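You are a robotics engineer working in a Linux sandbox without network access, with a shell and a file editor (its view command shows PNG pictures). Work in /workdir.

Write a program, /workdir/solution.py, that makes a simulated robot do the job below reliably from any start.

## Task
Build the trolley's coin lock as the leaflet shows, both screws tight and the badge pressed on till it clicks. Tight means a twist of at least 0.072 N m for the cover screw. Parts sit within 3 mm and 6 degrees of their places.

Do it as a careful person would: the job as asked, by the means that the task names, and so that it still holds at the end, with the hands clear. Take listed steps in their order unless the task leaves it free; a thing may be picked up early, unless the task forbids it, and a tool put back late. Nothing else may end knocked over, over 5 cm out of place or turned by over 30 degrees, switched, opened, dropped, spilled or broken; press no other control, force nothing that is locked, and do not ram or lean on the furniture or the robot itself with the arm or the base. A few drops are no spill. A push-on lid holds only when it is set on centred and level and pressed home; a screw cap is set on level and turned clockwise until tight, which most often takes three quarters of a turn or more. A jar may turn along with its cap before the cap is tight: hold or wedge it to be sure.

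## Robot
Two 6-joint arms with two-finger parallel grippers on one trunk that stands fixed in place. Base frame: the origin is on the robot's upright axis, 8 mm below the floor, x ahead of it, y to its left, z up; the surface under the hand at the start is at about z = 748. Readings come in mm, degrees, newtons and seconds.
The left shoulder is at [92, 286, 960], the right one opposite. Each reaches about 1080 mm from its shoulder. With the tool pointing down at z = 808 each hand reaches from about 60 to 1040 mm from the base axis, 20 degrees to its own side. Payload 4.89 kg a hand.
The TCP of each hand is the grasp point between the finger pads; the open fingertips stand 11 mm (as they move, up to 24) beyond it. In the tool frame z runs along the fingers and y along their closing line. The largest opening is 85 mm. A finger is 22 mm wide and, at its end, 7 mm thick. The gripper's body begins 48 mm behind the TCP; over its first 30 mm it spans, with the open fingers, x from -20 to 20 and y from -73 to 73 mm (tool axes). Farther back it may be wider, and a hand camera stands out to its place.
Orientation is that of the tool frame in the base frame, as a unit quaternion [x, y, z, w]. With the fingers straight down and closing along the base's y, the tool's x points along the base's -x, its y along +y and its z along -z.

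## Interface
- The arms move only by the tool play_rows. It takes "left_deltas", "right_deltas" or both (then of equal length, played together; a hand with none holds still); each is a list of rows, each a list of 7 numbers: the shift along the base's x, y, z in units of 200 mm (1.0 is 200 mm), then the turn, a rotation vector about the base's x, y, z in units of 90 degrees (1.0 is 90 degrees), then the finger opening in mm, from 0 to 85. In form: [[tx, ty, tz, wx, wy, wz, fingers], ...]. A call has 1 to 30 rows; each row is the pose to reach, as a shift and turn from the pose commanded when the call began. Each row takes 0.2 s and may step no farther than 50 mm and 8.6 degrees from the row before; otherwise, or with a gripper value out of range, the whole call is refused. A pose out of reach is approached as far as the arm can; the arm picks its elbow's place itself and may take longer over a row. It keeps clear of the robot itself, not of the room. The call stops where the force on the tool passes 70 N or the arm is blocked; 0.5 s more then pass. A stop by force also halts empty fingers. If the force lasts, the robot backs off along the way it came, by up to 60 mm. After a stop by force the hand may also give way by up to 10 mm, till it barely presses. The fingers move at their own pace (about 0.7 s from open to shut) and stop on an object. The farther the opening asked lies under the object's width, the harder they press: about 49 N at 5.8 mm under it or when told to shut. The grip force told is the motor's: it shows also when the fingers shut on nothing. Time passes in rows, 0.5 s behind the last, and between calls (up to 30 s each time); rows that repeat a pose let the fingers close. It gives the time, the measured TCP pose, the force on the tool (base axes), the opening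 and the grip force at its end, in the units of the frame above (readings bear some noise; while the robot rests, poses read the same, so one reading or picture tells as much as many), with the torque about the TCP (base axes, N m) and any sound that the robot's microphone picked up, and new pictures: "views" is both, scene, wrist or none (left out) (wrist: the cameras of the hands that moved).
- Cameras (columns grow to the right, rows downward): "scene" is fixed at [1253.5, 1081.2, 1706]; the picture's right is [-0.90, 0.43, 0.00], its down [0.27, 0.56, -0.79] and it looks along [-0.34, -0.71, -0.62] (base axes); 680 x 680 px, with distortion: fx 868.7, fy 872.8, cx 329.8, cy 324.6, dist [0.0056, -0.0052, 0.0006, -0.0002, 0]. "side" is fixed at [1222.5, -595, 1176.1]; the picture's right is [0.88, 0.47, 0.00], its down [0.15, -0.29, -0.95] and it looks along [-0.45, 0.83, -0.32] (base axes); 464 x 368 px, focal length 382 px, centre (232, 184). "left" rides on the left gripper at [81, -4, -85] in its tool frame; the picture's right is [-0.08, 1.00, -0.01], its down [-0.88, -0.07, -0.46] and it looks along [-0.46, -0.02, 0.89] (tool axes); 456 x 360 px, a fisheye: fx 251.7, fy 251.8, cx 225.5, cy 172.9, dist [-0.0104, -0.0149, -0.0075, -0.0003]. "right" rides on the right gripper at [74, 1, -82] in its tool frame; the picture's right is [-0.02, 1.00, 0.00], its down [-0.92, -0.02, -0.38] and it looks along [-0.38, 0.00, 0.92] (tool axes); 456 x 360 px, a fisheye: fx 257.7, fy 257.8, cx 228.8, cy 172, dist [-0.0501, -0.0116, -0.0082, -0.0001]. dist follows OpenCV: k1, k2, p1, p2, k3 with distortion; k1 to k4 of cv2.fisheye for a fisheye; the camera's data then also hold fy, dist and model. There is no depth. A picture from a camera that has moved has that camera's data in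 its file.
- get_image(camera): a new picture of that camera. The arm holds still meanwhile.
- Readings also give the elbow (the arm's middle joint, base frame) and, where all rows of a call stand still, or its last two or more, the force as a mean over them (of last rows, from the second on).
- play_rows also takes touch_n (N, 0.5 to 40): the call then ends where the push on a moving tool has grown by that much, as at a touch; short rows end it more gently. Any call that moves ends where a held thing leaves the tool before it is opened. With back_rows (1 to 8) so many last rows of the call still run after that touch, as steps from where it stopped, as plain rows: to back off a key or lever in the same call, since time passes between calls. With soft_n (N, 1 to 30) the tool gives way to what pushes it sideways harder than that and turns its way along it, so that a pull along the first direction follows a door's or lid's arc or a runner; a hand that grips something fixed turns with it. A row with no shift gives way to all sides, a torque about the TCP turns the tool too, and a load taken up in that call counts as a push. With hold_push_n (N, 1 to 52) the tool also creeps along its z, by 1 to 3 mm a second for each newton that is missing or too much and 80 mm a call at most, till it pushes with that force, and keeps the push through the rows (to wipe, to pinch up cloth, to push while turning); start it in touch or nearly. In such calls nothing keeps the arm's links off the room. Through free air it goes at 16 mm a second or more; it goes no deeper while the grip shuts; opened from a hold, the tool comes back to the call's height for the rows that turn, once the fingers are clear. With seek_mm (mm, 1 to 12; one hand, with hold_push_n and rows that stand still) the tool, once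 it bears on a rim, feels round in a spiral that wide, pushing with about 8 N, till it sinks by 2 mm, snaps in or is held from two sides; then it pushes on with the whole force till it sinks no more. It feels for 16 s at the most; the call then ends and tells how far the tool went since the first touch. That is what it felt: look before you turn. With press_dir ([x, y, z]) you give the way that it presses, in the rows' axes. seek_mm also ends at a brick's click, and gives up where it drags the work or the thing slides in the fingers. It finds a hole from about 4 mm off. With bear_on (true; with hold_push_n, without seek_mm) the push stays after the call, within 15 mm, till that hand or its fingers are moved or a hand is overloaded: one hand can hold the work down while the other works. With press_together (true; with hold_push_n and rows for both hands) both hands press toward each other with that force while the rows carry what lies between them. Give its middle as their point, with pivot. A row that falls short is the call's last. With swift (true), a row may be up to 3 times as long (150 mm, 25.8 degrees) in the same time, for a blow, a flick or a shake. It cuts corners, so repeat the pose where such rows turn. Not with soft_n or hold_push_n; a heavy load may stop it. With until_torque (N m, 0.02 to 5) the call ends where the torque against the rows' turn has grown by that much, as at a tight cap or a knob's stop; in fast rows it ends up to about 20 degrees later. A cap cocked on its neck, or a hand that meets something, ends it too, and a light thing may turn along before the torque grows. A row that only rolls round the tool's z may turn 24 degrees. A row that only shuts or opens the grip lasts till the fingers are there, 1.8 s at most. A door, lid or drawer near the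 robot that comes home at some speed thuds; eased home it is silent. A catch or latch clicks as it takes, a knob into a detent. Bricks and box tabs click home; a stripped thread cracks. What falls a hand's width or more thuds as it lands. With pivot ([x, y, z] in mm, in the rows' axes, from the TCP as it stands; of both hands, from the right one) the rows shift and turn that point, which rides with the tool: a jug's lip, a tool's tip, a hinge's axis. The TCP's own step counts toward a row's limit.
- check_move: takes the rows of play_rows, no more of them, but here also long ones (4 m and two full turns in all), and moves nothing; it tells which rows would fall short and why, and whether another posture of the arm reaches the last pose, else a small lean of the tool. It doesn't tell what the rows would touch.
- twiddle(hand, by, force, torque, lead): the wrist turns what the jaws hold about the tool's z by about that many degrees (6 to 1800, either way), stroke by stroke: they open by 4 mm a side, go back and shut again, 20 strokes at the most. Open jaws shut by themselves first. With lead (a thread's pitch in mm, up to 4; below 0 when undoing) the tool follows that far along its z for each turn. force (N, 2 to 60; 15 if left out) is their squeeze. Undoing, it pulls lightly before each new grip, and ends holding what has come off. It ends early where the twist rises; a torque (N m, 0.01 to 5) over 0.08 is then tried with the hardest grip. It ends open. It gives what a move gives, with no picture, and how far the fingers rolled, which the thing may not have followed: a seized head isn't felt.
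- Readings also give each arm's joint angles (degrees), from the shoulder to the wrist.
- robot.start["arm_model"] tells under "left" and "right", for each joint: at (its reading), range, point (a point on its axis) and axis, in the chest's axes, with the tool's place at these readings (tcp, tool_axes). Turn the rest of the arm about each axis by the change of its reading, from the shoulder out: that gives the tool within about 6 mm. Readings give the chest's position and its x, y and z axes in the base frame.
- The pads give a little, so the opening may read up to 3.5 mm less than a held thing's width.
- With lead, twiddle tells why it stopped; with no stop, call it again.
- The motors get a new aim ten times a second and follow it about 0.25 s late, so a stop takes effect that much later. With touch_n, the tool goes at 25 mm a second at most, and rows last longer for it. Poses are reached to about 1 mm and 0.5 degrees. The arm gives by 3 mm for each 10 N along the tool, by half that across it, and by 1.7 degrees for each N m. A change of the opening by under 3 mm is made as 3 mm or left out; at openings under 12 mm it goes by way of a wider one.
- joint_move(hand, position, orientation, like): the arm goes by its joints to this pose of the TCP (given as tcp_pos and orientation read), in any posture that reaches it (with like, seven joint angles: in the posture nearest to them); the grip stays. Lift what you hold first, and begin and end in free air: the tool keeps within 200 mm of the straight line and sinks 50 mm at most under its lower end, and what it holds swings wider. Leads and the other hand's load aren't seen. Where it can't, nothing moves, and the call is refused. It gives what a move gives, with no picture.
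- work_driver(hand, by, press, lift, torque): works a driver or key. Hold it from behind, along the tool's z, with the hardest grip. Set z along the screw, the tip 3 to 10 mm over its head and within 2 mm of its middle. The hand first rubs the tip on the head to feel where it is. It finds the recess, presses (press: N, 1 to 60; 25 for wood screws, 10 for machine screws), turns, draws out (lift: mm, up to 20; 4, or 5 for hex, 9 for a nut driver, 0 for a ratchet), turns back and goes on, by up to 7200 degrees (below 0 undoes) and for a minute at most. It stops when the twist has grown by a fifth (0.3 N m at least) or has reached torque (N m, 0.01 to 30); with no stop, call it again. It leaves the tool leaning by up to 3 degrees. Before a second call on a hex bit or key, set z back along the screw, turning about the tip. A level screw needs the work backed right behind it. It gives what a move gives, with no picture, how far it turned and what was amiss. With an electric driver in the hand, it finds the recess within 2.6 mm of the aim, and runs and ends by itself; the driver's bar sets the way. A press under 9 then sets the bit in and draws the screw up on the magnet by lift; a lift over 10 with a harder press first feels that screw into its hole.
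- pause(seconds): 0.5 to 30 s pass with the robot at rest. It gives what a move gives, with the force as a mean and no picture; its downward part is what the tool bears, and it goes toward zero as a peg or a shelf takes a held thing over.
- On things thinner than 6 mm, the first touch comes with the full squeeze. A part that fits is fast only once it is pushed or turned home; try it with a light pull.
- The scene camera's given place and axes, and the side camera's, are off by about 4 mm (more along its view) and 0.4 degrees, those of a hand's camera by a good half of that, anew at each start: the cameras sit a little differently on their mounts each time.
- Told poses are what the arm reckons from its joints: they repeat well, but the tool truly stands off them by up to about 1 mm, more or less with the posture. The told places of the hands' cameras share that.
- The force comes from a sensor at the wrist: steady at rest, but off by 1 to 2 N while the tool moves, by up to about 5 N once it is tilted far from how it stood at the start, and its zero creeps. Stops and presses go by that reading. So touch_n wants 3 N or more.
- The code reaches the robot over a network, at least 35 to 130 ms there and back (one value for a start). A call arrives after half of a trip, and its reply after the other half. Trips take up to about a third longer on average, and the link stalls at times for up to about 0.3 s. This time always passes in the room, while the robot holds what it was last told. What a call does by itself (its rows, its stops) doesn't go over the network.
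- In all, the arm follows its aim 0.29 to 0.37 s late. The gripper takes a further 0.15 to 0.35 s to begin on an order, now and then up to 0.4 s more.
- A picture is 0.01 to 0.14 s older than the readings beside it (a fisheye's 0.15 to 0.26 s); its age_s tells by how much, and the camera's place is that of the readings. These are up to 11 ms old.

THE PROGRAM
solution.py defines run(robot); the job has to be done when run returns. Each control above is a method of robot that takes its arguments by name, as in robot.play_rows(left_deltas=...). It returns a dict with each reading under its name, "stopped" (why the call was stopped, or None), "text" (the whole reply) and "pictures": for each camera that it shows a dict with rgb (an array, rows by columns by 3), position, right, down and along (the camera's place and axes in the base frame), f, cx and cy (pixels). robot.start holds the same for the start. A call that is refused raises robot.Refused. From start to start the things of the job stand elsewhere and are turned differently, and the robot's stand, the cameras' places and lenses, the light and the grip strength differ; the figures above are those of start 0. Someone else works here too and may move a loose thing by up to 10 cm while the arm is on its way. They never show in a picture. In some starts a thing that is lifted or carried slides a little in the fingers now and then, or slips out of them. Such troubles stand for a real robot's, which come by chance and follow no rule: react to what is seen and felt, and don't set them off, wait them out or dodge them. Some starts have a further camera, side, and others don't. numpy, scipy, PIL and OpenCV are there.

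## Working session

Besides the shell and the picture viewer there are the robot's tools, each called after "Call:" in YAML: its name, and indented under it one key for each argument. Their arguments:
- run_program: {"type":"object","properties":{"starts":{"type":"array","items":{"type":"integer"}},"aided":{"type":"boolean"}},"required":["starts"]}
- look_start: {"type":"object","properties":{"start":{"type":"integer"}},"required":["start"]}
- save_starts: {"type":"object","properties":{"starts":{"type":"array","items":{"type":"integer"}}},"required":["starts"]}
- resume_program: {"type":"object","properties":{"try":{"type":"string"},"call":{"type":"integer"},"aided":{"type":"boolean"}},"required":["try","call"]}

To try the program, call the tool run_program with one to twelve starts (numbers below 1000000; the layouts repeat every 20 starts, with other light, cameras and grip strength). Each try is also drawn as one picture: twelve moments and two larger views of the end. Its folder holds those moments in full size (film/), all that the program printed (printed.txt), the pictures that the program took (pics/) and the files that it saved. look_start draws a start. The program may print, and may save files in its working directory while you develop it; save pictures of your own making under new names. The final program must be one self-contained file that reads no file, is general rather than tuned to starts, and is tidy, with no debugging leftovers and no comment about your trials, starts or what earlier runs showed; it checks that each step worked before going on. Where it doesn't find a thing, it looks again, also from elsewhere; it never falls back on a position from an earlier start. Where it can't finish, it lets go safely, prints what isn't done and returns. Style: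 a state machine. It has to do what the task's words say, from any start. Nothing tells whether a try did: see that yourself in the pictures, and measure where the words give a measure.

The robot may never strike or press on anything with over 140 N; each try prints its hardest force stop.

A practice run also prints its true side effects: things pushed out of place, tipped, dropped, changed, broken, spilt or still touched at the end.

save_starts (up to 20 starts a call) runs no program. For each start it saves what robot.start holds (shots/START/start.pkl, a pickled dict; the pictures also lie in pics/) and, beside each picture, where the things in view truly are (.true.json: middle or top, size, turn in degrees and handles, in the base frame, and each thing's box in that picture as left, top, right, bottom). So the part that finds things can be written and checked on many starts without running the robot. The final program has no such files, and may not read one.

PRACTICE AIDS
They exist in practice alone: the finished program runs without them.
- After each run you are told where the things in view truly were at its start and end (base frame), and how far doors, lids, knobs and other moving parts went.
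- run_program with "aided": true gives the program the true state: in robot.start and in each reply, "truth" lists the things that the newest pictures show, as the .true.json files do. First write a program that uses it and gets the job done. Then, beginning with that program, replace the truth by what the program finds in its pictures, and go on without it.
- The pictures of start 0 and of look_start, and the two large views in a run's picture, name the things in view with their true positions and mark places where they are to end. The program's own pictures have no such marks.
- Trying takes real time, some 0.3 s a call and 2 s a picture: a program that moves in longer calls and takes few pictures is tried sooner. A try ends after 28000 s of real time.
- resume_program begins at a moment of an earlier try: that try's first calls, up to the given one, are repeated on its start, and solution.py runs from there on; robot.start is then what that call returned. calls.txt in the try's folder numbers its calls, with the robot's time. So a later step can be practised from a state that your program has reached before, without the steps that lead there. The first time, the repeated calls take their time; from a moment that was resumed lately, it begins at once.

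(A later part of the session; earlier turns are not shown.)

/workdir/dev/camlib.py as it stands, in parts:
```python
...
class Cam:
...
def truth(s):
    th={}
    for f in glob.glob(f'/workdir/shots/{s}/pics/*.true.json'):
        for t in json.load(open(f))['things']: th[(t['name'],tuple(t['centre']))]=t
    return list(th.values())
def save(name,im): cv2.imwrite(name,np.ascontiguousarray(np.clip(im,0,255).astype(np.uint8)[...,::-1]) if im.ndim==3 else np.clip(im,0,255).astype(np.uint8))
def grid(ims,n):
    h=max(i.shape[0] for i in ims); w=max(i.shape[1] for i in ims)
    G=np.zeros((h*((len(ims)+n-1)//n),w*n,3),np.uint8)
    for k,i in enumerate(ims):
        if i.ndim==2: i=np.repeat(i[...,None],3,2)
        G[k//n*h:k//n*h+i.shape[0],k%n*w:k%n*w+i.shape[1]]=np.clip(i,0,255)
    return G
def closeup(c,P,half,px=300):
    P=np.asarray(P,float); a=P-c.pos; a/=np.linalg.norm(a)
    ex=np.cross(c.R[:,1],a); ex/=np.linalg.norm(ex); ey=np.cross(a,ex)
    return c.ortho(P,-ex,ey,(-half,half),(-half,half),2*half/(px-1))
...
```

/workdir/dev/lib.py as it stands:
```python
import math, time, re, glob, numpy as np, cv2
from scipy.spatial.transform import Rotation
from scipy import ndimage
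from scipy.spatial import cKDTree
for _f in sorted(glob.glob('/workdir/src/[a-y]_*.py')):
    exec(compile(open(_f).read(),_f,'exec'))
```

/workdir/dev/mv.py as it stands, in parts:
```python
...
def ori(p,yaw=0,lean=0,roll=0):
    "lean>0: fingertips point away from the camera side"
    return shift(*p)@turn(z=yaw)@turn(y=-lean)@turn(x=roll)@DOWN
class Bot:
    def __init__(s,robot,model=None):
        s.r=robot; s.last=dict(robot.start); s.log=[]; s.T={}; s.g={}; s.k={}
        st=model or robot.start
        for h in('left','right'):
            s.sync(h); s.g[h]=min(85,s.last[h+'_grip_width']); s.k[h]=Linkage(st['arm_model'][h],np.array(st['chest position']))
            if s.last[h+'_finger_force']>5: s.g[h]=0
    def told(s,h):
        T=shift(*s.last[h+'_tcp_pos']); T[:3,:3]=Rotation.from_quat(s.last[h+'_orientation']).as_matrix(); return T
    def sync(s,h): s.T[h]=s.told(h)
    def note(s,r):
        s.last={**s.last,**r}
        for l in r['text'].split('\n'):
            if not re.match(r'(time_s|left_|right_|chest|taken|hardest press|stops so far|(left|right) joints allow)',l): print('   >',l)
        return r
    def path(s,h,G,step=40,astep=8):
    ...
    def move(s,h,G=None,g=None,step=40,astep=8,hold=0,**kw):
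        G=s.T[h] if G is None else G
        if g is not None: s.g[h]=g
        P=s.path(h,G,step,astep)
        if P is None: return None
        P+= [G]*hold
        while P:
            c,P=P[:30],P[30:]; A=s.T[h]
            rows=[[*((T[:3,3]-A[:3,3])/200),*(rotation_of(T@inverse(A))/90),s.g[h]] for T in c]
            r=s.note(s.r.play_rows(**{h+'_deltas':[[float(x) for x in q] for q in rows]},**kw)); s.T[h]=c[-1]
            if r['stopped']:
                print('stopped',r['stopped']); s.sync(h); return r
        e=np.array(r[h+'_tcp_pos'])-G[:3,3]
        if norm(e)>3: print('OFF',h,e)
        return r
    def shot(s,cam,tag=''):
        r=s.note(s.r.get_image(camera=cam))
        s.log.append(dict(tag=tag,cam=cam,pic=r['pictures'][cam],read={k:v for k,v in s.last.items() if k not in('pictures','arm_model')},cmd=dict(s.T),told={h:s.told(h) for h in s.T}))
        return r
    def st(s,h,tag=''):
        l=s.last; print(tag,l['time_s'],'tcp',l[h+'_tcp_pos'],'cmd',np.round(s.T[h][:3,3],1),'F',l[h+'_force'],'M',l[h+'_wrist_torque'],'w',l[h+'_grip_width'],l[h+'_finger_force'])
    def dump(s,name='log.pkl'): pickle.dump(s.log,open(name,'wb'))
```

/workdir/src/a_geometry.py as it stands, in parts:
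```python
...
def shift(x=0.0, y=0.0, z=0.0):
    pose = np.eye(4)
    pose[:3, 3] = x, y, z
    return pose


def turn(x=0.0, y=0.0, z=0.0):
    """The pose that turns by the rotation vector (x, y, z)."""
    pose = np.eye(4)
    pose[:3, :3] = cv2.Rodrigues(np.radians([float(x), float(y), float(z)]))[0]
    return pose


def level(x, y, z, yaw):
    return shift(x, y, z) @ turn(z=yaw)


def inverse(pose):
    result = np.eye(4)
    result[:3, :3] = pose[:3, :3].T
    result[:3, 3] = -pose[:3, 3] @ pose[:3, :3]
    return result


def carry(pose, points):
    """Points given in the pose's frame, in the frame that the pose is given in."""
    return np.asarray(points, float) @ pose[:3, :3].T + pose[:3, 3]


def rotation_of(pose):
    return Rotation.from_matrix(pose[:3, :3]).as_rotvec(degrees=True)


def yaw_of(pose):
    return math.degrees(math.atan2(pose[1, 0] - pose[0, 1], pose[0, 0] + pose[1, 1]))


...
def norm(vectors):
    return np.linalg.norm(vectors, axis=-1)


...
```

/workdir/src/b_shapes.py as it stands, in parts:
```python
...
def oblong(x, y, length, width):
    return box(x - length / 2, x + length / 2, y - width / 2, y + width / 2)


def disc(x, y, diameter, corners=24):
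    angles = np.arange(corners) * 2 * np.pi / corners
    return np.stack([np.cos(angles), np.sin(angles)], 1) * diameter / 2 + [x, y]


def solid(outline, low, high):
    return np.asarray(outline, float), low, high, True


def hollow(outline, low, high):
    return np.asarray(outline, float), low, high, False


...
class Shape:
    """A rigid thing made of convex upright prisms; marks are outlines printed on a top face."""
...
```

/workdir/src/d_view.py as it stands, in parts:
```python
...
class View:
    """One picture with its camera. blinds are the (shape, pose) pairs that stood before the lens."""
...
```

View /workdir/start0/pics/000_scene.png

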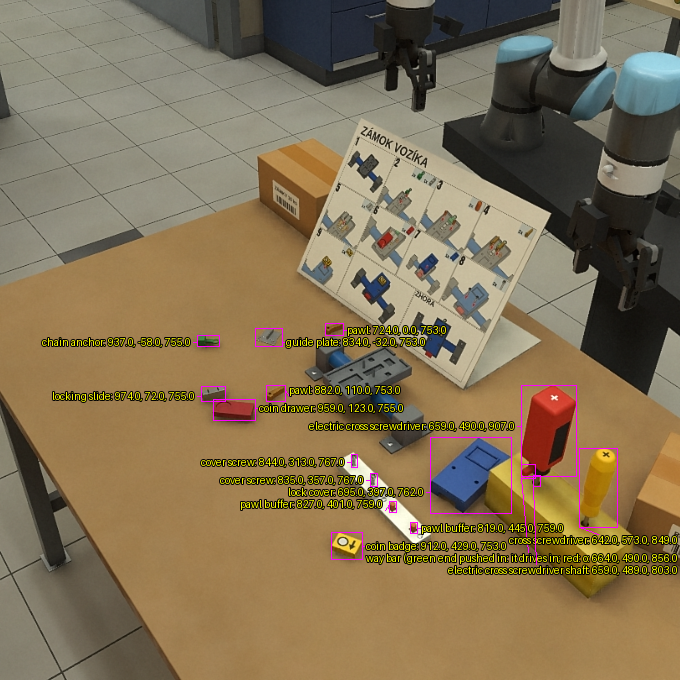

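```bash
cd /workdir && cat > tmp/lay.py <<'E'
import sys; sys.path.insert(0,'dev')
from camlib import *
for s in range(20):
    th=truth(s)+truth(s+20); seen=[]; out=[]
    for t in th:
        k=(t['name'],round(t['centre'][0]/12),round(t['centre'][1]/12))
        if any(t['name']==u['name'] and np.hypot(*(np.array(t['centre'])-u['centre'])[:2])<25 for u in seen): continue
        seen.append(t)
    ab={'chain anchor':'anc','locking slide':'sli','pawl':'paw','guide plate':'pla','coin drawer':'dra','lock cover':'cov','coin badge':'bad','cover screw':'scr','electric cross screwdriver':'drv'}
    for t in sorted(seen,key=lambda t:t['name']):
        if t['name'] in ab:
            c=t['centre']; dl=np.hypot(c[0]-60,c[1]-420); dr=np.hypot(c[0]-60,c[1]+420)
            out.append(f"{ab[t['name']]}({c[0]:.0f},{c[1]:.0f}|{dl:.0f},{dr:.0f})")
    print(s,' '.join(out))
print(th[0]); print({t['name'] for t in th})
E
python tmp/lay.py
```

```text
0 anc(937,-58|999,949) bad(912,429|852,1203) dra(959,123|947,1050) scr(844,313|791,1073) scr(835,357|778,1097) drv(659,490|603,1089) pla(834,-32|896,866) cov(695,397|635,1035) sli(974,72|978,1038) paw(882,110|879,978) paw(724,0|786,786)
1 anc(1014,-37|1058,1028) bad(941,494|884,1269) dra(894,43|915,954) scr(858,320|804,1088) scr(849,364|791,1112) drv(670,492|614,1097) pla(780,-149|918,769) cov(618,386|559,980) sli(816,45|844,888) paw(937,-61|1000,948) paw(824,-67|906,842)
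2 anc(889,-154|1008,871) bad(843,515|789,1220) dra(884,202|852,1032) scr(820,350|763,1082) scr(810,393|750,1106) drv(626,516|574,1094) pla(893,-37|950,917) cov(669,401|609,1022) sli(801,-5|854,849) paw(843,100|846,940) paw(728,54|762,819)
3 anc(988,-202|1117,953) bad(976,346|919,1194) dra(1004,-12|1038,1028) scr(894,148|877,1009) scr(893,193|863,1034) drv(741,352|684,1029) pla(799,-317|1044,746) cov(649,248|614,891) sli(895,-157|1015,875) paw(790,-108|901,794) paw(861,-215|1022,827)
4 anc(866,-396|1147,806) bad(1022,232|980,1162) dra(767,-278|994,721) scr(912,55|927,975) scr(917,100|915,1002) drv(787,278|741,1008) pla(862,-300|1078,811) cov(747,190|724,919) sli(824,-218|995,790) paw(770,-235|966,734) paw(889,-172|1019,865)
5 anc(827,471|769,1176) bad(771,-88|874,785) dra(871,-27|926,901) scr(848,281|800,1055) scr(841,325|787,1079) drv(668,461|609,1070) pla(912,-224|1068,874) cov(718,354|661,1016) sli(662,-147|827,661) paw(796,-17|856,839) paw(850,59|869,924)
6 anc(889,-151|1007,872) bad(870,390|811,1146) dra(976,-20|1016,1000) scr(889,202|857,1036) scr(886,247|844,1062) drv(728,401|668,1058) pla(818,-187|971,793) cov(642,224|614,868) sli(988,-81|1055,988) paw(792,-95|895,801) paw(886,-192|1028,857)
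7 anc(950,-333|1166,894) bad(1021,196|987,1141) dra(726,-244|940,689) scr(888,53|906,954) scr(892,98|892,980) drv(757,272|713,982) pla(754,-377|1057,695) cov(731,169|716,893) sli(799,-302|1033,748) paw(817,-179|965,794) paw(748,-191|920,725)
8 anc(919,-63|985,930) bad(787,-36|858,822) dra(824,50|849,897) scr(838,334|783,1083) scr(827,378|768,1107) drv(643,499|588,1088) pla(939,16|967,981) cov(686,370|628,1008) sli(853,556|805,1258) paw(741,53|774,829) paw(875,116|870,975)
9 anc(836,-327|1077,782) bad(793,-265|1003,749) dra(910,-215|1061,874) scr(892,138|878,1002) scr(892,183|865,1028) drv(741,345|685,1024) pla(975,346|918,1193) cov(744,206|717,927) sli(824,-133|943,816) paw(887,-278|1082,839) paw(705,-168|873,692)
10 anc(808,-374|1091,749) bad(724,-423|1073,664) dra(877,-229|1043,839) scr(892,39|915,950) scr(897,84|902,977) drv(769,262|726,984) pla(953,275|905,1132) cov(687,157|680,852) sli(982,-229|1128,942) paw(780,-239|976,742) paw(784,-301|1022,734)
11 anc(933,-128|1031,921) bad(830,-144|954,818) dra(993,-52|1046,1003) scr(869,247|827,1049) scr(863,291|813,1073) drv(695,433|635,1063) pla(976,-230|1123,935) cov(656,312|606,944) sli(711,-32|793,758) paw(816,-73|903,832) paw(759,506|704,1160)
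12 anc(794,464|735,1149) bad(752,-129|883,751) dra(1018,-88|1084,1014) scr(890,204|858,1038) scr(886,249|844,1063) drv(723,398|663,1053) pla(830,-243|1016,790) cov(795,283|748,1017) sli(929,-153|1041,909) paw(744,-50|830,778) paw(836,-146|960,823)
13 anc(913,-216|1064,877) bad(983,238|941,1134) dra(809,-208|977,778) scr(891,121|883,992) scr(893,166|871,1018) drv(748,332|694,1019) pla(725,-346|1014,669) cov(774,184|752,935) sli(718,-168|882,705) paw(850,-112|952,848) paw(796,-349|1064,739)
14 anc(1012,-121|1095,998) bad(778,391|719,1083) dra(778,-83|877,793) scr(852,259|808,1043) scr(846,303|795,1068) drv(675,443|615,1060) pla(820,-172|963,799) cov(654,318|603,947) sli(889,65|902,960) paw(801,-25|864,840) paw(889,2|928,930)
15 anc(807,119|805,921) bad(718,-255|943,678) dra(872,-172|1005,849) scr(891,20|922,940) scr(897,64|910,967) drv(771,245|732,974) pla(700,-359|1008,643) cov(684,135|686,835) sli(846,-369|1114,788) paw(935,-288|1126,885) paw(782,-262|993,739)
16 anc(825,-398|1120,765) bad(864,165|843,994) dra(907,-189|1043,878) scr(906,27|933,957) scr(912,72|920,984) drv(789,254|748,993) pla(746,-354|1034,689) cov(688,140|688,841) sli(803,-317|1047,750) paw(738,-212|927,709) paw(714,-250|936,676)
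17 anc(938,283|889,1125) bad(988,-247|1143,944) dra(882,-286|1084,833) scr(905,49|923,966) scr(909,94|909,992) drv(778,271|733,996) pla(688,-380|1017,629) cov(785,168|768,933) sli(934,-401|1199,874) paw(766,-214|949,735) paw(797,-310|1037,745)
18 anc(849,-93|941,854) bad(832,-130|948,825) dra(868,13|905,917) scr(872,213|838,1030) scr(869,257|825,1055) drv(708,408|648,1051) pla(681,-157|848,674) cov(737,319|684,1002) sli(896,-138|1005,882) paw(789,448|730,1134) paw(771,-150|911,761)
19 anc(778,-391|1083,719) bad(1009,-273|1175,960) dra(812,-239|1000,773) scr(922,69|931,991) scr(923,114|916,1015) drv(775,278|729,999) pla(944,-295|1137,893) cov(684,164|674,855) sli(939,-146|1045,921) paw(989,155|966,1093) paw(712,-188|891,692)
{'name': 'coin drawer', 'centre': [812.0, -239.0, 744.0], 'size': [28.0, 61.0, 15.0], 'yaw': 114.0, 'tilt': 0, 'foot_top_z': [736.0, 751.0], 'box': [69, 246, 92, 269]}
{'pawl buffer', 'cross screwdriver', 'way bar (green end pushed in: it drives in; red: o', 'leaflet', 'coin drawer', 'locking slide', 'stock carton', 'coin badge', 'cover screw', 'pawl', 'electric cross screwdriver', 'chain anchor', 'lock cover', 'guide plate'}
```

```bash
cd /workdir && cat > src/e_things.py <<'E'
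# ---------------------------------------------------------------------------
# The things of the job. A part's frame is the one it has in the lock:
# x toward the drawer, z up, with the origin on its underside.
# ---------------------------------------------------------------------------

SIDES = (1, -1)
FLOOR_HEIGHT = 60.0
POCKET_DEPTH = 5.0


def rounded_square(half, radius):
    angles = np.radians([90 * k + a for k in range(4) for a in np.linspace(1, 89, 5)])
    ring = np.stack([np.cos(angles), np.sin(angles)], 1)
    return np.sign(ring) * (half - radius) + radius * ring


HOUSING = Shape(
    [solid(oblong(0, 0, 124.8, 66.8), -12.8, 0)]
    + [solid(box(x0, x1, side * y, side * 33.4), 0, 3.5)
       for side in SIDES for x0, x1, y in ((-62.4, 62.4, 29.4), (-62.4, -58.4, 7), (58.4, 62.4, 17))]
    + [solid(disc(-2, side * 12.5, 4), 0, 14) for side in SIDES]
    + [hollow(oblong(17, side * 20, 5.1, 5.1), -9, 0) for side in SIDES]
    + [hollow(oblong(*pocket), -POCKET_DEPTH, 0) for pocket in (
        (-44, 0, 12.8, 16.8), (-12, 0, 36.8, 10.8), (33, 0, 36.8, 18.8), (-24, 21.2, 8.6, 8.6), (-24, -21.2, 8.6, 8.6))])
ANCHOR = Shape([solid(oblong(0, 0, 12, 16), 0, 15), solid(box(-19.7, -5, -3.75, 3.75), 6.5, 10),
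                solid(disc(-24, 0, 12.7), 7.4, 9.4), hollow(disc(-24, 0, 8), 7.4, 9.4)], spacing=1)
SLIDE = Shape([solid(oblong(0, 0, 36, 10), 0, 15)], [(oblong(x, 0, 2, 7.7), 15) for x in (-8, 8)], spacing=1)
BUFFER = Shape([solid(disc(0, 0, 8), 0, 16)], spacing=1)
PAWL = Shape([solid(disc(0, 0, 12), 0, 10.4), solid([[0, -3.7], [0, 3.7], [-27, 3], [-30, 0], [-27, -3]], 0, 10.4),
              hollow(disc(0, 0, 4.6), 0, 10.4)], spacing=1)
PLATE = Shape([solid(box(-30, -5.7, -15.4, 15.4), 0, 1.4), solid(oblong(0, 0, 11.4, 35.4), 0, 1.4),
               solid(box(-26, -2, -1, 1), 1.4, 9.5)] + [hollow(disc(0, side * 12.5, 5.6), 0, 1.4) for side in SIDES],
              spacing=1)
DRAWER = Shape([solid(oblong(0, 0, 36, 18), 0, 5), solid(box(-20.6, 40, -13.9, 13.9), 5, 14.6),
                hollow(disc(25, 0, 24.5, 36), 12.5, 14.6)])
COVER = Shape([solid(oblong(0, 0, 116, 58), 0, 24), solid(oblong(-26, 0, 31.2, 41.3), 24, 27),
               hollow(oblong(-26, 0, 24.7, 34.6), 24, 27), hollow(box(50, 58, -15.7, 15.7), 0, 10.4)]
              + [hollow(disc(17, side * 20, 5.9), 0, 24) for side in SIDES])
SCREW = Shape([solid(disc(0, 0, 4.5), 0, 30), solid(disc(0, 0, 9), 30, 33)], spacing=1)
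ARROW = np.array([[-8, -1.4], [0.4, -1.4], [0.4, -4.7], [8.6, 0], [0.4, 4.7], [0.4, 1.4], [-8, 1.4]]) + [0, 8.3]
BADGE = Shape([solid(oblong(0, 0, 24, 34), 0, 11)], [(disc(0, -5.8, 15.4), 11), (disc(0, -5.8, 11.5), 11), (ARROW, 11)],
              spacing=1)
E
cat > tmp/t.py <<'E'
import sys; sys.path.insert(0,'dev')
from ba import *
p,H,corr=pickle.load(open('tmp/h25.pkl','rb')); print(np.array(H).shape, H if np.array(H).ndim==2 else H[0]); c=pickle.load(open('tmp/c25.pkl','rb')); print({k:(v[:3,3],rotation_of(v)) for k,v in c.items()})
for t in truth(25): print(t['name'][:14],t['centre'],t.get('size'),t.get('yaw'),t.get('foot_top_z'))
E
python tmp/t.py; grep -n "touch" runs/005_start25/printed.txt | head
```

```text
(4, 4) [[  0.99  -0.16   0.   757.59]
 [  0.16   0.99   0.   153.94]
 [ -0.    -0.     1.   805.34]
 [  0.     0.     0.     1.  ]]
{'left': (array([-3.12, -0.31,  0.38]), array([-0.03,  0.22, -0.04])), 'right': (array([ 0.74, -0.41, -3.57]), array([-0.04,  0.09, -0.11]))}
coin drawer [871.0, -27.0, 752.0] [28.0, 61.0, 15.0] 51.0 [745.0, 760.0]
locking slide [662.0, -147.0, 752.0] [10.0, 36.0, 15.0] -112.0 [745.0, 760.0]
chain anchor [827.0, 471.0, 752.0] [16.0, 36.0, 15.0] -156.0 [745.0, 760.0]
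pawl buffer [834.0, 369.0, 756.0] [8.0, 8.0, 16.0] 99.0 [748.0, 764.0]
pawl [796.0, -17.0, 750.0] [12.0, 36.0, 10.0] 56.0 [745.0, 756.0]
pawl buffer [827.0, 414.0, 756.0] [8.0, 8.0, 16.0] 99.0 [748.0, 764.0]
pawl [850.0, 59.0, 750.0] [12.0, 36.0, 10.0] -71.0 [745.0, 756.0]
guide plate [912.0, -224.0, 750.0] [36.0, 36.0, 10.0] 79.0 [745.0, 755.0]
lock cover [718.0, 354.0, 759.0] [58.0, 116.0, 28.0] 102.0 [745.0, 772.0]
cover screw [848.0, 281.0, 765.0] [9.0, 9.0, 33.0] 99.0 [748.0, 781.0]
cover screw [841.0, 325.0, 765.0] [9.0, 9.0, 33.0] 99.0 [748.0, 781.0]
coin badge [771.0, -88.0, 750.0] [34.0, 24.0, 11.0] -174.0 [745.0, 756.0]
electric cross [668.0, 461.0, 904.0] [42.0, 42.0, 134.0] 99.0 [837.0, 971.0]
way bar (green [672.0, 462.0, 853.0] None None None
cross screwdri [652.0, 545.0, 846.0] [32.0, 28.0, 190.0] 99.0 [751.0, 941.0]
electric cross [667.0, 461.0, 800.0] None None None
35:touch 85.8 tcp [779.7, -200.4, 768.5] cmd [ 779.7 -200.4  768.5] F [0.1, 0.5, 0.2] M [-0.06, -0.04, 0.0] w 0.0 32.5
```

```bash
cd /workdir && cat > dev/phys.py <<'E'
from mv import *
from camlib import truth as _truth, start as _start
np.set_printoptions(suppress=True,precision=2,linewidth=200)
CORR=pickle.load(open('/workdir/tmp/c25.pkl','rb')); H=pickle.load(open('/workdir/tmp/h25.pkl','rb'))[1]; H=level(*H[:2,3],805.0,yaw_of(H)); TZ=745.0
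def tip(w): return 11+np.sqrt(57.5**2-(w/2-5.5)**2)-44
def find(name,k=0):
    return sorted([t for t in _truth(25) if t['name']==name],key=lambda t:t['centre'][1])[k]
def guess(name,sh,k=0):
    t=find(name,k); return level(*t['centre'][:2],t['foot_top_z'][0],t['yaw']-90)@shift(-sh.middle[0],-sh.middle[1])
def up(b,h,z=1010):
    T=b.T[h].copy()
    if T[2,3]<z:
        T[2,3]=z; b.move(h,T)
def look(b,h,sh,G,yaw,tag):
    vs=[]
    for dx,dz in((45,75),(0,55)):
        b.move(h,level(*carry(G,[sh.middle[0],0,0]),yaw)@shift(dx,0,dz)@DOWN,g=85); vs.append(View(b.shot(h,tag)['pictures'][h],CORR[h]))
    T,s=fit(sh,G,vs,(3,3,1,.01,.01,3),(6,4,3,2,1.5)); print(tag,'fit',T[:3,3],round(yaw_of(T),1),round(s,2)); return T
def pick(b,h,T,gx,gyaw,w,tipz,extra=16,ask=None):
    g=level(gx,0,tipz+tip(w),gyaw)@DOWN
    b.move(h,shift(z=40)@T@g,g=w+extra,hold=2); b.move(h,T@g,step=15); told=b.told(h); b.move(h,g=max(0,w-7) if ask is None else ask,hold=2); b.st(h,'grip')
    r=inverse(T)@told; e=(inverse(g)@r); print('   grasp err',e[:3,3],rotation_of(e))
    return g@shift(e[0,3],0,e[2,3])
def rel(b,h,P,g,tag):
    e=inverse(P)@b.told(h)@inverse(g); l=b.last; print('  ',tag,l['time_s'],e[:3,3],rotation_of(e),'F',l[h+'_force'],'M',l[h+'_wrist_torque'],'w',l[h+'_grip_width']); return e
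def still(b,h,n=3,**kw):
    r=b.note(b.r.play_rows(**{h+'_deltas':[[0,0,0,0,0,0,b.g[h]]]*n},**kw)); print('   stopped:',r['stopped']); b.sync(h); return r
def insert(b,h,P,g,off=(0,0),above=9,push=10,seek=3,deep=1):
    b.move(h,P@shift(*off,45)@g); b.shot(h,'above'); b.move(h,P@shift(*off,above)@g,step=12); rel(b,h,P,g,'pre')
    b.move(h,P@shift(*off,-deep)@g,step=1.5,touch_n=4); e=rel(b,h,P,g,'touch')
    if e[2,3]>2 and seek:
        still(b,h,3,hold_push_n=push,seek_mm=seek); rel(b,h,P,g,'seek')
    b.shot(h,'in')
E
cat > solution.py <<'E'
import sys, os
sys.path.insert(0,'/workdir/dev')
from phys import *
def run(robot):
    b=Bot(robot); h='left'
    try:
        G=guess('chain anchor',ANCHOR); b.move(h,ori([*G[:2,3],1060],yaw_of(G)))
        T=look(b,h,ANCHOR,G,yaw_of(G),'anchor'); g=pick(b,h,T,0,0,16,6.5); up(b,h,900)
        P=H@shift(-44,0,-5); b.move(h,shift(z=80)@P@g)
        insert(b,h,P,g,(1.0,-.8)); b.move(h,g=24,hold=2); up(b,h,900); b.shot(h,'after')
        G=guess('locking slide',SLIDE)@turn(z=180); b.move(h,ori([*G[:2,3],900],yaw_of(G)+180))
        T=look(b,h,SLIDE,G,yaw_of(G)+180,'slide'); g=pick(b,h,T@turn(z=180),-6,0,10,6.5); up(b,h,900)
        P=H@shift(-12,0,-5); b.move(h,shift(z=80)@P@g)
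        insert(b,h,P,g,(-.8,1.0)); b.move(h,g=16,hold=2); up(b,h,900); b.shot(h,'after')
        for k,s in enumerate((1,-1)):
            G=guess('pawl buffer',BUFFER,k); b.move(h,ori([*G[:2,3],900],99))
            T=look(b,h,BUFFER,G,99,'buffer'); T=level(*T[:3,3],9); g=pick(b,h,T,0,90,8,9.5); up(b,h,900)
            P=H@shift(-24,s*21.2,-5); b.move(h,shift(z=80)@P@g)
            insert(b,h,P,g,(.7*k,.7*k)); b.move(h,g=13,hold=2); up(b,h,900); b.shot(h,'after')
    finally: b.dump()
E
```

```text
(no output)
```

Call:
run_program:
  starts: [25]
  aided: true

```text
start 25: the program ran to its end; ended at 126 s after 74 calls; force stops 0; side effects: none; picture: runs/008_start25/film.png
truly, at the start (base frame, mm): coin drawer middle [871.0, -27.0, 752.0], turned 51.0 degrees; locking slide middle [662.0, -147.0, 752.0], turned -112.0 degrees; chain anchor middle [827.0, 471.0, 752.0], turned -156.0 degrees; pawl buffer middle [834.0, 369.0, 756.0], turned 99.0 degrees; pawl middle [796.0, -17.0, 750.0], turned 56.0 degrees; pawl buffer middle [827.0, 414.0, 756.0], turned 99.0 degrees; pawl middle [850.0, 59.0, 750.0], turned -71.0 degrees; guide plate middle [912.0, -224.0, 750.0], turned 79.0 degrees; lock cover middle [718.0, 354.0, 759.0], turned 102.0 degrees; cover screw middle [848.0, 281.0, 765.0], turned 99.0 degrees; cover screw middle [841.0, 325.0, 765.0], turned 99.0 degrees; coin badge middle [771.0, -88.0, 750.0], turned -174.0 degrees; electric cross screwdriver middle [668.0, 461.0, 904.0], turned 99.0 degrees; way bar (green end pushed in: it drives in; red: o middle [672.0, 462.0, 853.0], slid to 5.0 (shut -5.0, open 5.0); cross screwdriver middle [652.0, 545.0, 846.0], turned 99.0 degrees; electric cross screwdriver shaft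 middle [667.0, 461.0, 800.0], turned to 0.0 degrees (shut 0.0, open 360.0)
truly, at the end (base frame, mm): coin drawer middle [871.0, -27.0, 752.0], turned 51.0 degrees; locking slide middle [662.0, -147.0, 752.0], turned -112.0 degrees; chain anchor middle [702.0, 145.0, 807.0], turned 99.0 degrees; pawl buffer middle [730.0, 171.0, 808.0], turned 100.0 degrees; pawl middle [796.0, -17.0, 750.0], turned 56.0 degrees; pawl buffer middle [737.0, 129.0, 808.0], turned 105.0 degrees; pawl middle [850.0, 59.0, 750.0], turned -71.0 degrees; guide plate middle [912.0, -224.0, 750.0], turned 79.0 degrees; lock cover middle [718.0, 354.0, 759.0], turned 102.0 degrees; cover screw middle [848.0, 281.0, 765.0], turned 99.0 degrees; cover screw middle [841.0, 325.0, 765.0], turned 99.0 degrees; coin badge middle [771.0, -88.0, 750.0], turned -174.0 degrees; leaflet middle [535.0, 112.0, 881.0], turned 105.0 degrees; stock carton middle [623.0, -366.0, 802.0], turned 146.0 degrees; electric cross screwdriver middle [668.0, 461.0, 904.0], turned 99.0 degrees; way bar (green end pushed in: it drives in; red: o middle [672.0, 462.0, 853.0], slid to 5.0 (shut -5.0, open 5.0)
truly, parts that move: way bar (green end pushed in: it drives in; red: o slides from -5 (shut) to 5 (open) mm: 5 at the start, 5 to 5 on the way, 5 at the end; electric cross screwdriver shaft turns from 0 (shut) to 360 (open) degrees: 0 at the start, 0 to 0 on the way, 0 at the end
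[ 667.3 -150.6  774.6] F [-0.3, 0.2, 0.4] M [-0.03, -0.05, 0.01] w 2.4 0.0
   grasp err [ 35.29 -40.29 -78.96] [  0.     0.   -28.75]
OFF left [47.95 23.46 78.5 ]
OFF left [48.19 23.25 79.14]
OFF left [47.74 23.79 78.84]
OFF left [47.94 23.59 78.64]
   pre 55.6 [44.9  36.11 87.48] [ 0.02  0.23 28.54] F [0.1, -0.1, -0.3] M [0.0, 0.01, 0.01] w 2.4
OFF left [47.84 23.59 79.14]
   touch 57.8 [44.8  36.13 77.98] [ 0.02  0.23 28.54] F [0.2, -0.3, -0.2] M [0.06, 0.02, -0.01] w 2.4
   stopped: None
   seek 70.5 [44.73 35.73 -2.32] [ 0.02  0.23 28.54] F [0.2, 0.0, -0.1] M [0.0, 0.01, 0.02] w 2.4
buffer fit [834.03 369.12 747.23] 8.9 0.61
grip 84.3 tcp [833.8, 369.3, 781.3] cmd [834.  369.1 781.2] F [0.3, 0.0, 0.8] M [0.0, 0.03, 0.02] w 8.1 39.8
   grasp err [-0.2   0.1  -0.09] [ 0.16  0.01 -0.08]
   pre 90.2 [-0.06  0.12  9.13] [ 0.07 -0.09  0.27] F [0.5, -0.5, -0.2] M [0.08, 0.06, 0.0] w 8.1
   > stopped in row 7 (left hand): the force on the tool changed by as much as was asked; the commanded pose now lies on the row's line, as far along as the tool got
stopped stopped in row 7 (left hand): the force on the tool changed by as much as was asked; the commanded pose now lies on the row's line, as far along as the tool got
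   touch 92.5 [-0.07  0.37  0.23] [ 0.16 -0.01  0.27] F [0.4, 0.1, 0.4] M [-0.03, 0.02, 0.0] w 8.1
buffer fit [827.09 413.74 745.86] 9.0 0.5
grip 105.0 tcp [827.3, 413.7, 779.7] cmd [827.1 413.7 779.8] F [0.3, 0.2, 0.5] M [-0.04, 0.06, 0.01] w 8.1 39.3
   grasp err [ 0.17 -0.19 -0.16] [-0.16 -0.01 -0.01]
   pre 111.3 [0.85 0.82 9.26] [ 0.01  0.16 -0.38] F [0.3, -0.2, 0.0] M [0.04, 0.04, 0.0] w 8.1
   > stopped in row 7 (left hand): the force on the tool changed by as much as was asked; the commanded pose now lies on the row's line, as far along as the tool got
stopped stopped in row 7 (left hand): the force on the tool changed by as much as was asked; the commanded pose now lies on the row's line, as far along as the tool got
   touch 113.5 [1.03 0.69 2.46] [ 0.01  0.16 -0.38] F [-0.2, 0.0, 0.1] M [-0.02, 0.01, 0.0] w 8.1
   > the left tool went since the first touch: [-1.7, -0.1, -1.9]
   > stopped in row 3 (left hand): it sank and bears again, or is held from two sides; the commanded pose is now the measured one
   stopped: stopped in row 3 (left hand): it sank and bears again, or is held from two sides; the commanded pose is now the measured one
   seek 122.8 [-0.1   0.63  0.16] [-0.4  -0.94 -0.63] F [1.6, 0.4, 1.3] M [-0.03, 0.08, -0.01] w 8.1
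```

```bash
cd /workdir && head -40 runs/008_start25/printed.txt | cut -c1-260
```

```text
anchor fit [822.38 481.63 743.59] 113.4 0.81
grip 11.9 tcp [821.9, 481.6, 774.5] cmd [822.4 481.6 774.5] F [0.7, -0.4, 0.6] M [0.04, 0.09, 0.01] w 15.9 26.3
   grasp err [-0.07  0.49  0.14] [-0.16 -0.03  0.11]
   pre 19.1 [ 0.78 -0.93  9.29] [0.02 0.23 0.13] F [-0.2, -0.4, -0.1] M [0.07, -0.02, 0.01] w 15.9
   > stopped in row 7 (left hand): the force on the tool changed by as much as was asked; the commanded pose now lies on the row's line, as far along as the tool got
stopped stopped in row 7 (left hand): the force on the tool changed by as much as was asked; the commanded pose now lies on the row's line, as far along as the tool got
   touch 21.2 [ 0.85 -0.54  2.59] [0.02 0.23 0.13] F [0.3, 0.2, 0.9] M [0.02, 0.08, 0.0] w 15.9
   > the left tool went since the first touch: [-1.2, 0.5, -4.0]
   > stopped in row 3 (left hand): it sank and bears again, or is held from two sides; the commanded pose is now the measured one
   stopped: stopped in row 3 (left hand): it sank and bears again, or is held from two sides; the commanded pose is now the measured one
   seek 29.2 [ 0.13  0.65 -1.41] [ 0.2  -0.36 -0.21] F [0.7, -0.8, 0.8] M [0.05, 0.06, 0.02] w 15.9
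   > left hand out of reach, approached as far as the arm can: row 24 (row 24: the arm would meet the other arm; short by 8.0 mm and 5.0 degrees)
OFF left [ 7.3 40.   0.4]
   > left hand out of reach, approached as far as the arm can: row 1 (row 1: the arm would meet the other arm; short by 29.0 mm and 0.0 degrees)
OFF left [48.32 23.94 78.9 ]
OFF left [47.5 24.  79.3]
slide fit [ 661.81 -148.26  743.64] -22.6 0.78
OFF left [47.75 22.86 79.26]
OFF left [48.05 23.66 78.96]
OFF left [47.75 23.56 79.06]
grip 45.6 tcp [715.1, -127.0, 853.7] cmd [ 667.3 -150.6  774.6] F [-0.3, 0.2, 0.4] M [-0.03, -0.05, 0.01] w 2.4 0.0
   grasp err [ 35.29 -40.29 -78.96] [  0.     0.   -28.75]
OFF left [47.95 23.46 78.5 ]
OFF left [48.19 23.25 79.14]
OFF left [47.74 23.79 78.84]
OFF left [47.94 23.59 78.64]
   pre 55.6 [44.9  36.11 87.48] [ 0.02  0.23 28.54] F [0.1, -0.1, -0.3] M [0.0, 0.01, 0.01] w 2.4
OFF left [47.84 23.59 79.14]
   touch 57.8 [44.8  36.13 77.98] [ 0.02  0.23 28.54] F [0.2, -0.3, -0.2] M [0.06, 0.02, -0.01] w 2.4
   stopped: None
   seek 70.5 [44.73 35.73 -2.32] [ 0.02  0.23 28.54] F [0.2, 0.0, -0.1] M [0.0, 0.01, 0.02] w 2.4
buffer fit [834.03 369.12 747.23] 8.9 0.61
grip 84.3 tcp [833.8, 369.3, 781.3] cmd [834.  369.1 781.2] F [0.3, 0.0, 0.8] M [0.0, 0.03, 0.02] w 8.1 39.8
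   grasp err [-0.2   0.1  -0.09] [ 0.16  0.01 -0.08]
   pre 90.2 [-0.06  0.12  9.13] [ 0.07 -0.09  0.27] F [0.5, -0.5, -0.2] M [0.08, 0.06, 0.0] w 8.1
   > stopped in row 7 (left hand): the force on the tool changed by as much as was asked; the commanded pose now lies on the row's line, as far along as the tool got
stopped stopped in row 7 (left hand): the force on the tool changed by as much as was asked; the commanded pose now lies on the row's line, as far along as the tool got
   touch 92.5 [-0.07  0.37  0.23] [ 0.16 -0.01  0.27] F [0.4, 0.1, 0.4] M [-0.03, 0.02, 0.0] w 8.1
buffer fit [827.09 413.74 745.86] 9.0 0.5
grip 105.0 tcp [827.3, 413.7, 779.7] cmd [827.1 413.7 779.8] F [0.3, 0.2, 0.5] M [-0.04, 0.06, 0.01] w 8.1 39.3
```

```bash
cd /workdir && python - <<'E'
import re
s=open('dev/mv.py').read()
s=s.replace("if norm(e)>3: print('OFF',h,e)","if norm(e)>3: print('OFF',h,e); s.sync(h)")
s=s.replace("print('stopped',r['stopped']); s.sync(h)","s.sync(h)").replace("print('   >',l)","print('   >',l.split('; the commanded')[0][:230])")
open('dev/mv.py','w').write(s)
s=open('dev/phys.py').read()
s=s.replace("print('   stopped:',r['stopped']); ","").replace("T,s=fit(sh,G,vs,(3,3,1,.01,.01,3),(6,4,3,2,1.5));","T,s=fit(sh,G,vs,(3,3,1,.01,.01,3),(6,4,3,2,1.5)); print('dz',round(T[2,3]-G[2,3],2),end=' '); T[2,3]=G[2,3];")
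open('dev/phys.py','w').write(s)
E
cat > solution.py <<'E'
import sys, os
sys.path.insert(0,'/workdir/dev')
from phys import *
from phys import _start
def run(robot):
    b=Bot(robot,_start(25)); h='left'
    try:
        b.move('right',ori([480,-520,1150],0))
        G=guess('locking slide',SLIDE)@turn(z=180); b.move(h,ori([*G[:2,3],900],yaw_of(G)+180))
        T=look(b,h,SLIDE,G,yaw_of(G)+180,'slide'); g=pick(b,h,T@turn(z=180),-6,0,10,6.5); up(b,h,900)
        P=H@shift(-12,0,-5); b.move(h,shift(z=80)@P@g)
        insert(b,h,P,g,(-.8,1.0)); b.move(h,g=16,hold=2); up(b,h,900); b.shot(h,'after')
        for k,s in enumerate((1,-1)):
            G=guess('pawl',PAWL,k); y=yaw_of(G)+180*k; b.move(h,ori([*G[:2,3],900],y))
            T=look(b,h,PAWL,G,y,'pawl'); g=pick(b,h,T,-6 if k else -17.5,180*k,12 if k else 7.2,4); up(b,h,900)
            P=H@shift(-2,s*12.5,0); b.move(h,shift(z=80)@P@g)
            insert(b,h,P,g,(0,0),above=20,seek=0,deep=-7.5); b.move(h,g=17 if k else 13,hold=2); up(b,h,900); b.shot(h,'after')
    finally: b.dump()
E
```

```text
(no output)
```

Call:
resume_program:
  try: "008_start25"
  call: 74
  aided: true

```text
start 25: the program ran to its end; ended at 208 s after 56 calls; force stops 0; side effects: none; picture: runs/009_start25/film.png
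truly, at the start (base frame, mm): coin drawer middle [871.0, -27.0, 752.0], turned 51.0 degrees; locking slide middle [662.0, -147.0, 752.0], turned -112.0 degrees; chain anchor middle [827.0, 471.0, 752.0], turned -156.0 degrees; pawl buffer middle [834.0, 369.0, 756.0], turned 99.0 degrees; pawl middle [796.0, -17.0, 750.0], turned 56.0 degrees; pawl buffer middle [827.0, 414.0, 756.0], turned 99.0 degrees; pawl middle [850.0, 59.0, 750.0], turned -71.0 degrees; guide plate middle [912.0, -224.0, 750.0], turned 79.0 degrees; lock cover middle [718.0, 354.0, 759.0], turned 102.0 degrees; cover screw middle [848.0, 281.0, 765.0], turned 99.0 degrees; cover screw middle [841.0, 325.0, 765.0], turned 99.0 degrees; coin badge middle [771.0, -88.0, 750.0], turned -174.0 degrees; electric cross screwdriver middle [668.0, 461.0, 904.0], turned 99.0 degrees; way bar (green end pushed in: it drives in; red: o middle [672.0, 462.0, 853.0], slid to 5.0 (shut -5.0, open 5.0); cross screwdriver middle [652.0, 545.0, 846.0], turned 99.0 degrees; electric cross screwdriver shaft middle [667.0, 461.0, 800.0], turned to 0.0 degrees (shut 0.0, open 360.0)
truly, at the end (base frame, mm): coin drawer middle [871.0, -27.0, 752.0], turned 51.0 degrees; locking slide middle [662.0, -147.0, 752.0], turned -112.0 degrees; chain anchor middle [702.0, 145.0, 807.0], turned 99.0 degrees; pawl buffer middle [730.0, 171.0, 808.0], turned 100.0 degrees; pawl middle [742.0, 163.0, 810.0], turned 107.0 degrees; pawl buffer middle [737.0, 129.0, 808.0], turned 108.0 degrees; pawl middle [746.0, 138.0, 810.0], turned 103.0 degrees; guide plate middle [912.0, -224.0, 750.0], turned 79.0 degrees; lock cover middle [718.0, 354.0, 759.0], turned 102.0 degrees; cover screw middle [848.0, 281.0, 765.0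], turned 99.0 degrees; cover screw middle [841.0, 325.0, 765.0], turned 99.0 degrees; coin badge middle [771.0, -88.0, 750.0], turned -174.0 degrees; leaflet middle [556.0, 108.0, 881.0], turned 106.0 degrees; electric cross screwdriver middle [668.0, 461.0, 904.0], turned 99.0 degrees; way bar (green end pushed in: it drives in; red: o middle [672.0, 462.0, 853.0], slid to 5.0 (shut -5.0, open 5.0); electric cross screwdriver shaft middle [667.0, 461.0, 800.0], turned to 0.0 degrees (shut 0.0, open 360.0)
truly, parts that move: way bar (green end pushed in: it drives in; red: o slides from -5 (shut) to 5 (open) mm: 5 at the start, 5 to 5 on the way, 5 at the end; electric cross screwdriver shaft turns from 0 (shut) to 360 (open) degrees: 0 at the start, 0 to 0 on the way, 0 at the end
   > the left forearm leant on something, up to 63 N
OFF left [ 0.8 -1.8 13.3]
dz -1.92 slide fit [ 661.61 -147.6   745.  ] -22.4 0.86
   > the left forearm leant on something, up to 66 N
OFF left [ 0.44  0.18 -4.2 ]
   > the left forearm leant on something, up to 74 N
   > stopped in row 3 (left hand): the arm was blocked (forearm on something outside)
   > the left forearm leant on something, up to 12 N
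grip 146.1 tcp [670.4, -150.8, 813.6] cmd [ 669.5 -150.4  813.2] F [0.2, 0.6, -0.3] M [-0.09, 0.02, -0.02] w 2.4 0.1
   grasp err [  2.36  -0.41 -37.2 ] [-0.11  0.61  0.01]
   > the left forearm leant on something, up to 12 N
   pre 155.9 [0.02 0.59 7.82] [-0.01 -0.11  0.02] F [0.3, 0.3, -0.3] M [-0.05, 0.03, 0.02] w 2.7
   touch 158.1 [-0.67  0.71 -2.98] [-0.01 -0.11  0.02] F [0.2, 0.4, 0.2] M [-0.07, 0.03, 0.0] w 2.7
dz -0.46 pawl fit [806.02 -23.71 745.  ] -33.7 0.75
grip 172.6 tcp [791.8, -14.1, 772.1] cmd [791.5 -14.  773.5] F [-0.3, 0.1, 0.0] M [-0.03, -0.07, 0.01] w 7.5 39.9
   grasp err [-0.34  0.11  1.07] [-0.07 -0.22 -0.06]
   pre 178.4 [ 0.46 -0.35 18.93] [-0.01 -0.11 -0.1 ] F [0.5, 0.2, -0.4] M [-0.04, 0.06, 0.0] w 7.5
   touch 180.9 [ 0.3  -0.07  7.64] [ 0.1  -0.12 -0.1 ] F [-0.2, 0.8, 2.6] M [-0.1, 0.05, 0.02] w 7.5
dz -1.43 pawl fit [838.48  54.79 745.  ] -160.5 0.75
grip 193.4 tcp [844.2, 56.7, 772.2] cmd [844.1  56.8 773.5] F [0.7, 0.7, 0.2] M [-0.11, 0.09, 0.02] w 12.0 26.3
   grasp err [-0.03 -0.11  1.4 ] [ 0.13 -0.09  0.01]
   pre 202.8 [ 0.16 -0.45 18.99] [-0.1   0.12  0.37] F [0.0, 0.7, -0.4] M [-0.12, 0.0, 0.02] w 12.0
   touch 205.4 [ 0.31 -0.17  5.89] [-0.1   0.12  0.37] F [0.3, 0.2, -0.2] M [-0.04, 0.04, 0.01] w 12.0
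```

```bash
cd /workdir && cat > tmp/t.py <<'E'
import sys; sys.path.insert(0,'dev')
from ba import *
from phys import H
L=pickle.load(open('runs/009_start25/log.pkl','rb')); print([l['tag'] for l in L])
ims=[closeup(Cam(L[i]['pic']),carry(H,[-20,0,5]),45,330) for i in (7,8,9,12,13,14)]
save('tmp/a.png',255*(grid(ims,3)/255.)**.7)
E
python tmp/t.py
```

```text
['slide', 'slide', 'above', 'in', 'after', 'pawl', 'pawl', 'above', 'in', 'after', 'pawl', 'pawl', 'above', 'in', 'after']
```

View /workdir/tmp/a.png

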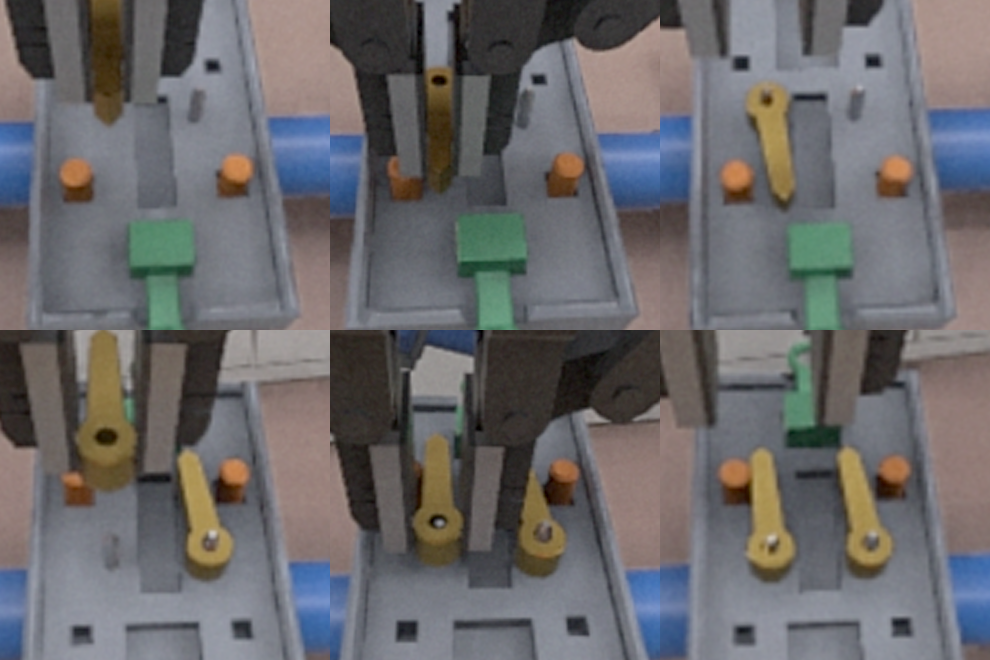

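```bash
cd /workdir
python - <<'E'
s=open('/workdir/dev/phys.py').read()
s=s.replace("def pick(b,h,T,gx,gyaw,w,tipz,extra=16,ask=None):\n    g=level(gx,0,","def pick(b,h,T,gx,gyaw,w,tipz,extra=16,ask=None,gy=0):\n    g=level(gx,gy,")
s=s.replace("b.move(h,T@g,step=15);","b.move(h,shift(z=6)@T@g,step=15); b.move(h,T@g,step=2);")
open('/workdir/dev/phys.py','w').write(s)
E
cat > solution.py <<'E'
import sys, os
sys.path.insert(0,'/workdir/dev')
from phys import *
from phys import _start
def run(robot):
    b=Bot(robot,_start(25)); h='left'
    try:
        b.move('right',ori([480,-520,1150],0))
        for k,s in enumerate((1,-1)):
            G=guess('pawl',PAWL,k); y=yaw_of(G)+90; b.move(h,ori([*G[:2,3],900],y))
            T=look(b,h,PAWL,G,y,'pawl'); g=pick(b,h,T,-12,90,36,4.8,gy=s*7.5,ask=33); b.shot(h,'grip'); up(b,h,900)
            P=H@shift(-2,s*12.5,0); b.move(h,shift(z=80)@P@g)
            insert(b,h,P,g,(0,.7*k),above=20,seek=0); b.move(h,g=41,hold=2); up(b,h,900); b.shot(h,'after')
        G=guess('lock cover',COVER); y=yaw_of(G)+180; b.move(h,ori([*G[:2,3]+[30,-30],1010],y))
        T=look(b,h,COVER,G,y,'cover'); g=pick(b,h,T,10,180,58,8); b.shot(h,'grip'); up(b,h,900)
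        P=H; b.move(h,shift(z=80)@P@g)
        insert(b,h,P,g,(.8,.7),above=20,seek=3); b.move(h,g=75,hold=2); up(b,h,900); b.shot(h,'after')
        for k,s in enumerate((1,-1)):
            G=guess('cover screw',SCREW,k); b.move(h,ori([*G[:2,3],900],99))
            T=look(b,h,SCREW,shift(z=0)@G,99,'screw'); T=level(*T[:3,3],9); g=pick(b,h,T,0,90,9,24); up(b,h,900); b.shot(h,'grip')
            P=H@shift(17,s*20,0); b.move(h,shift(z=80)@P@g)
            insert(b,h,P,g,(0,0),above=28,seek=0,deep=-1.5); b.move(h,g=16,hold=2); up(b,h,900); b.shot(h,'after')
    finally: b.dump()
E
```

```text
(no output)
```

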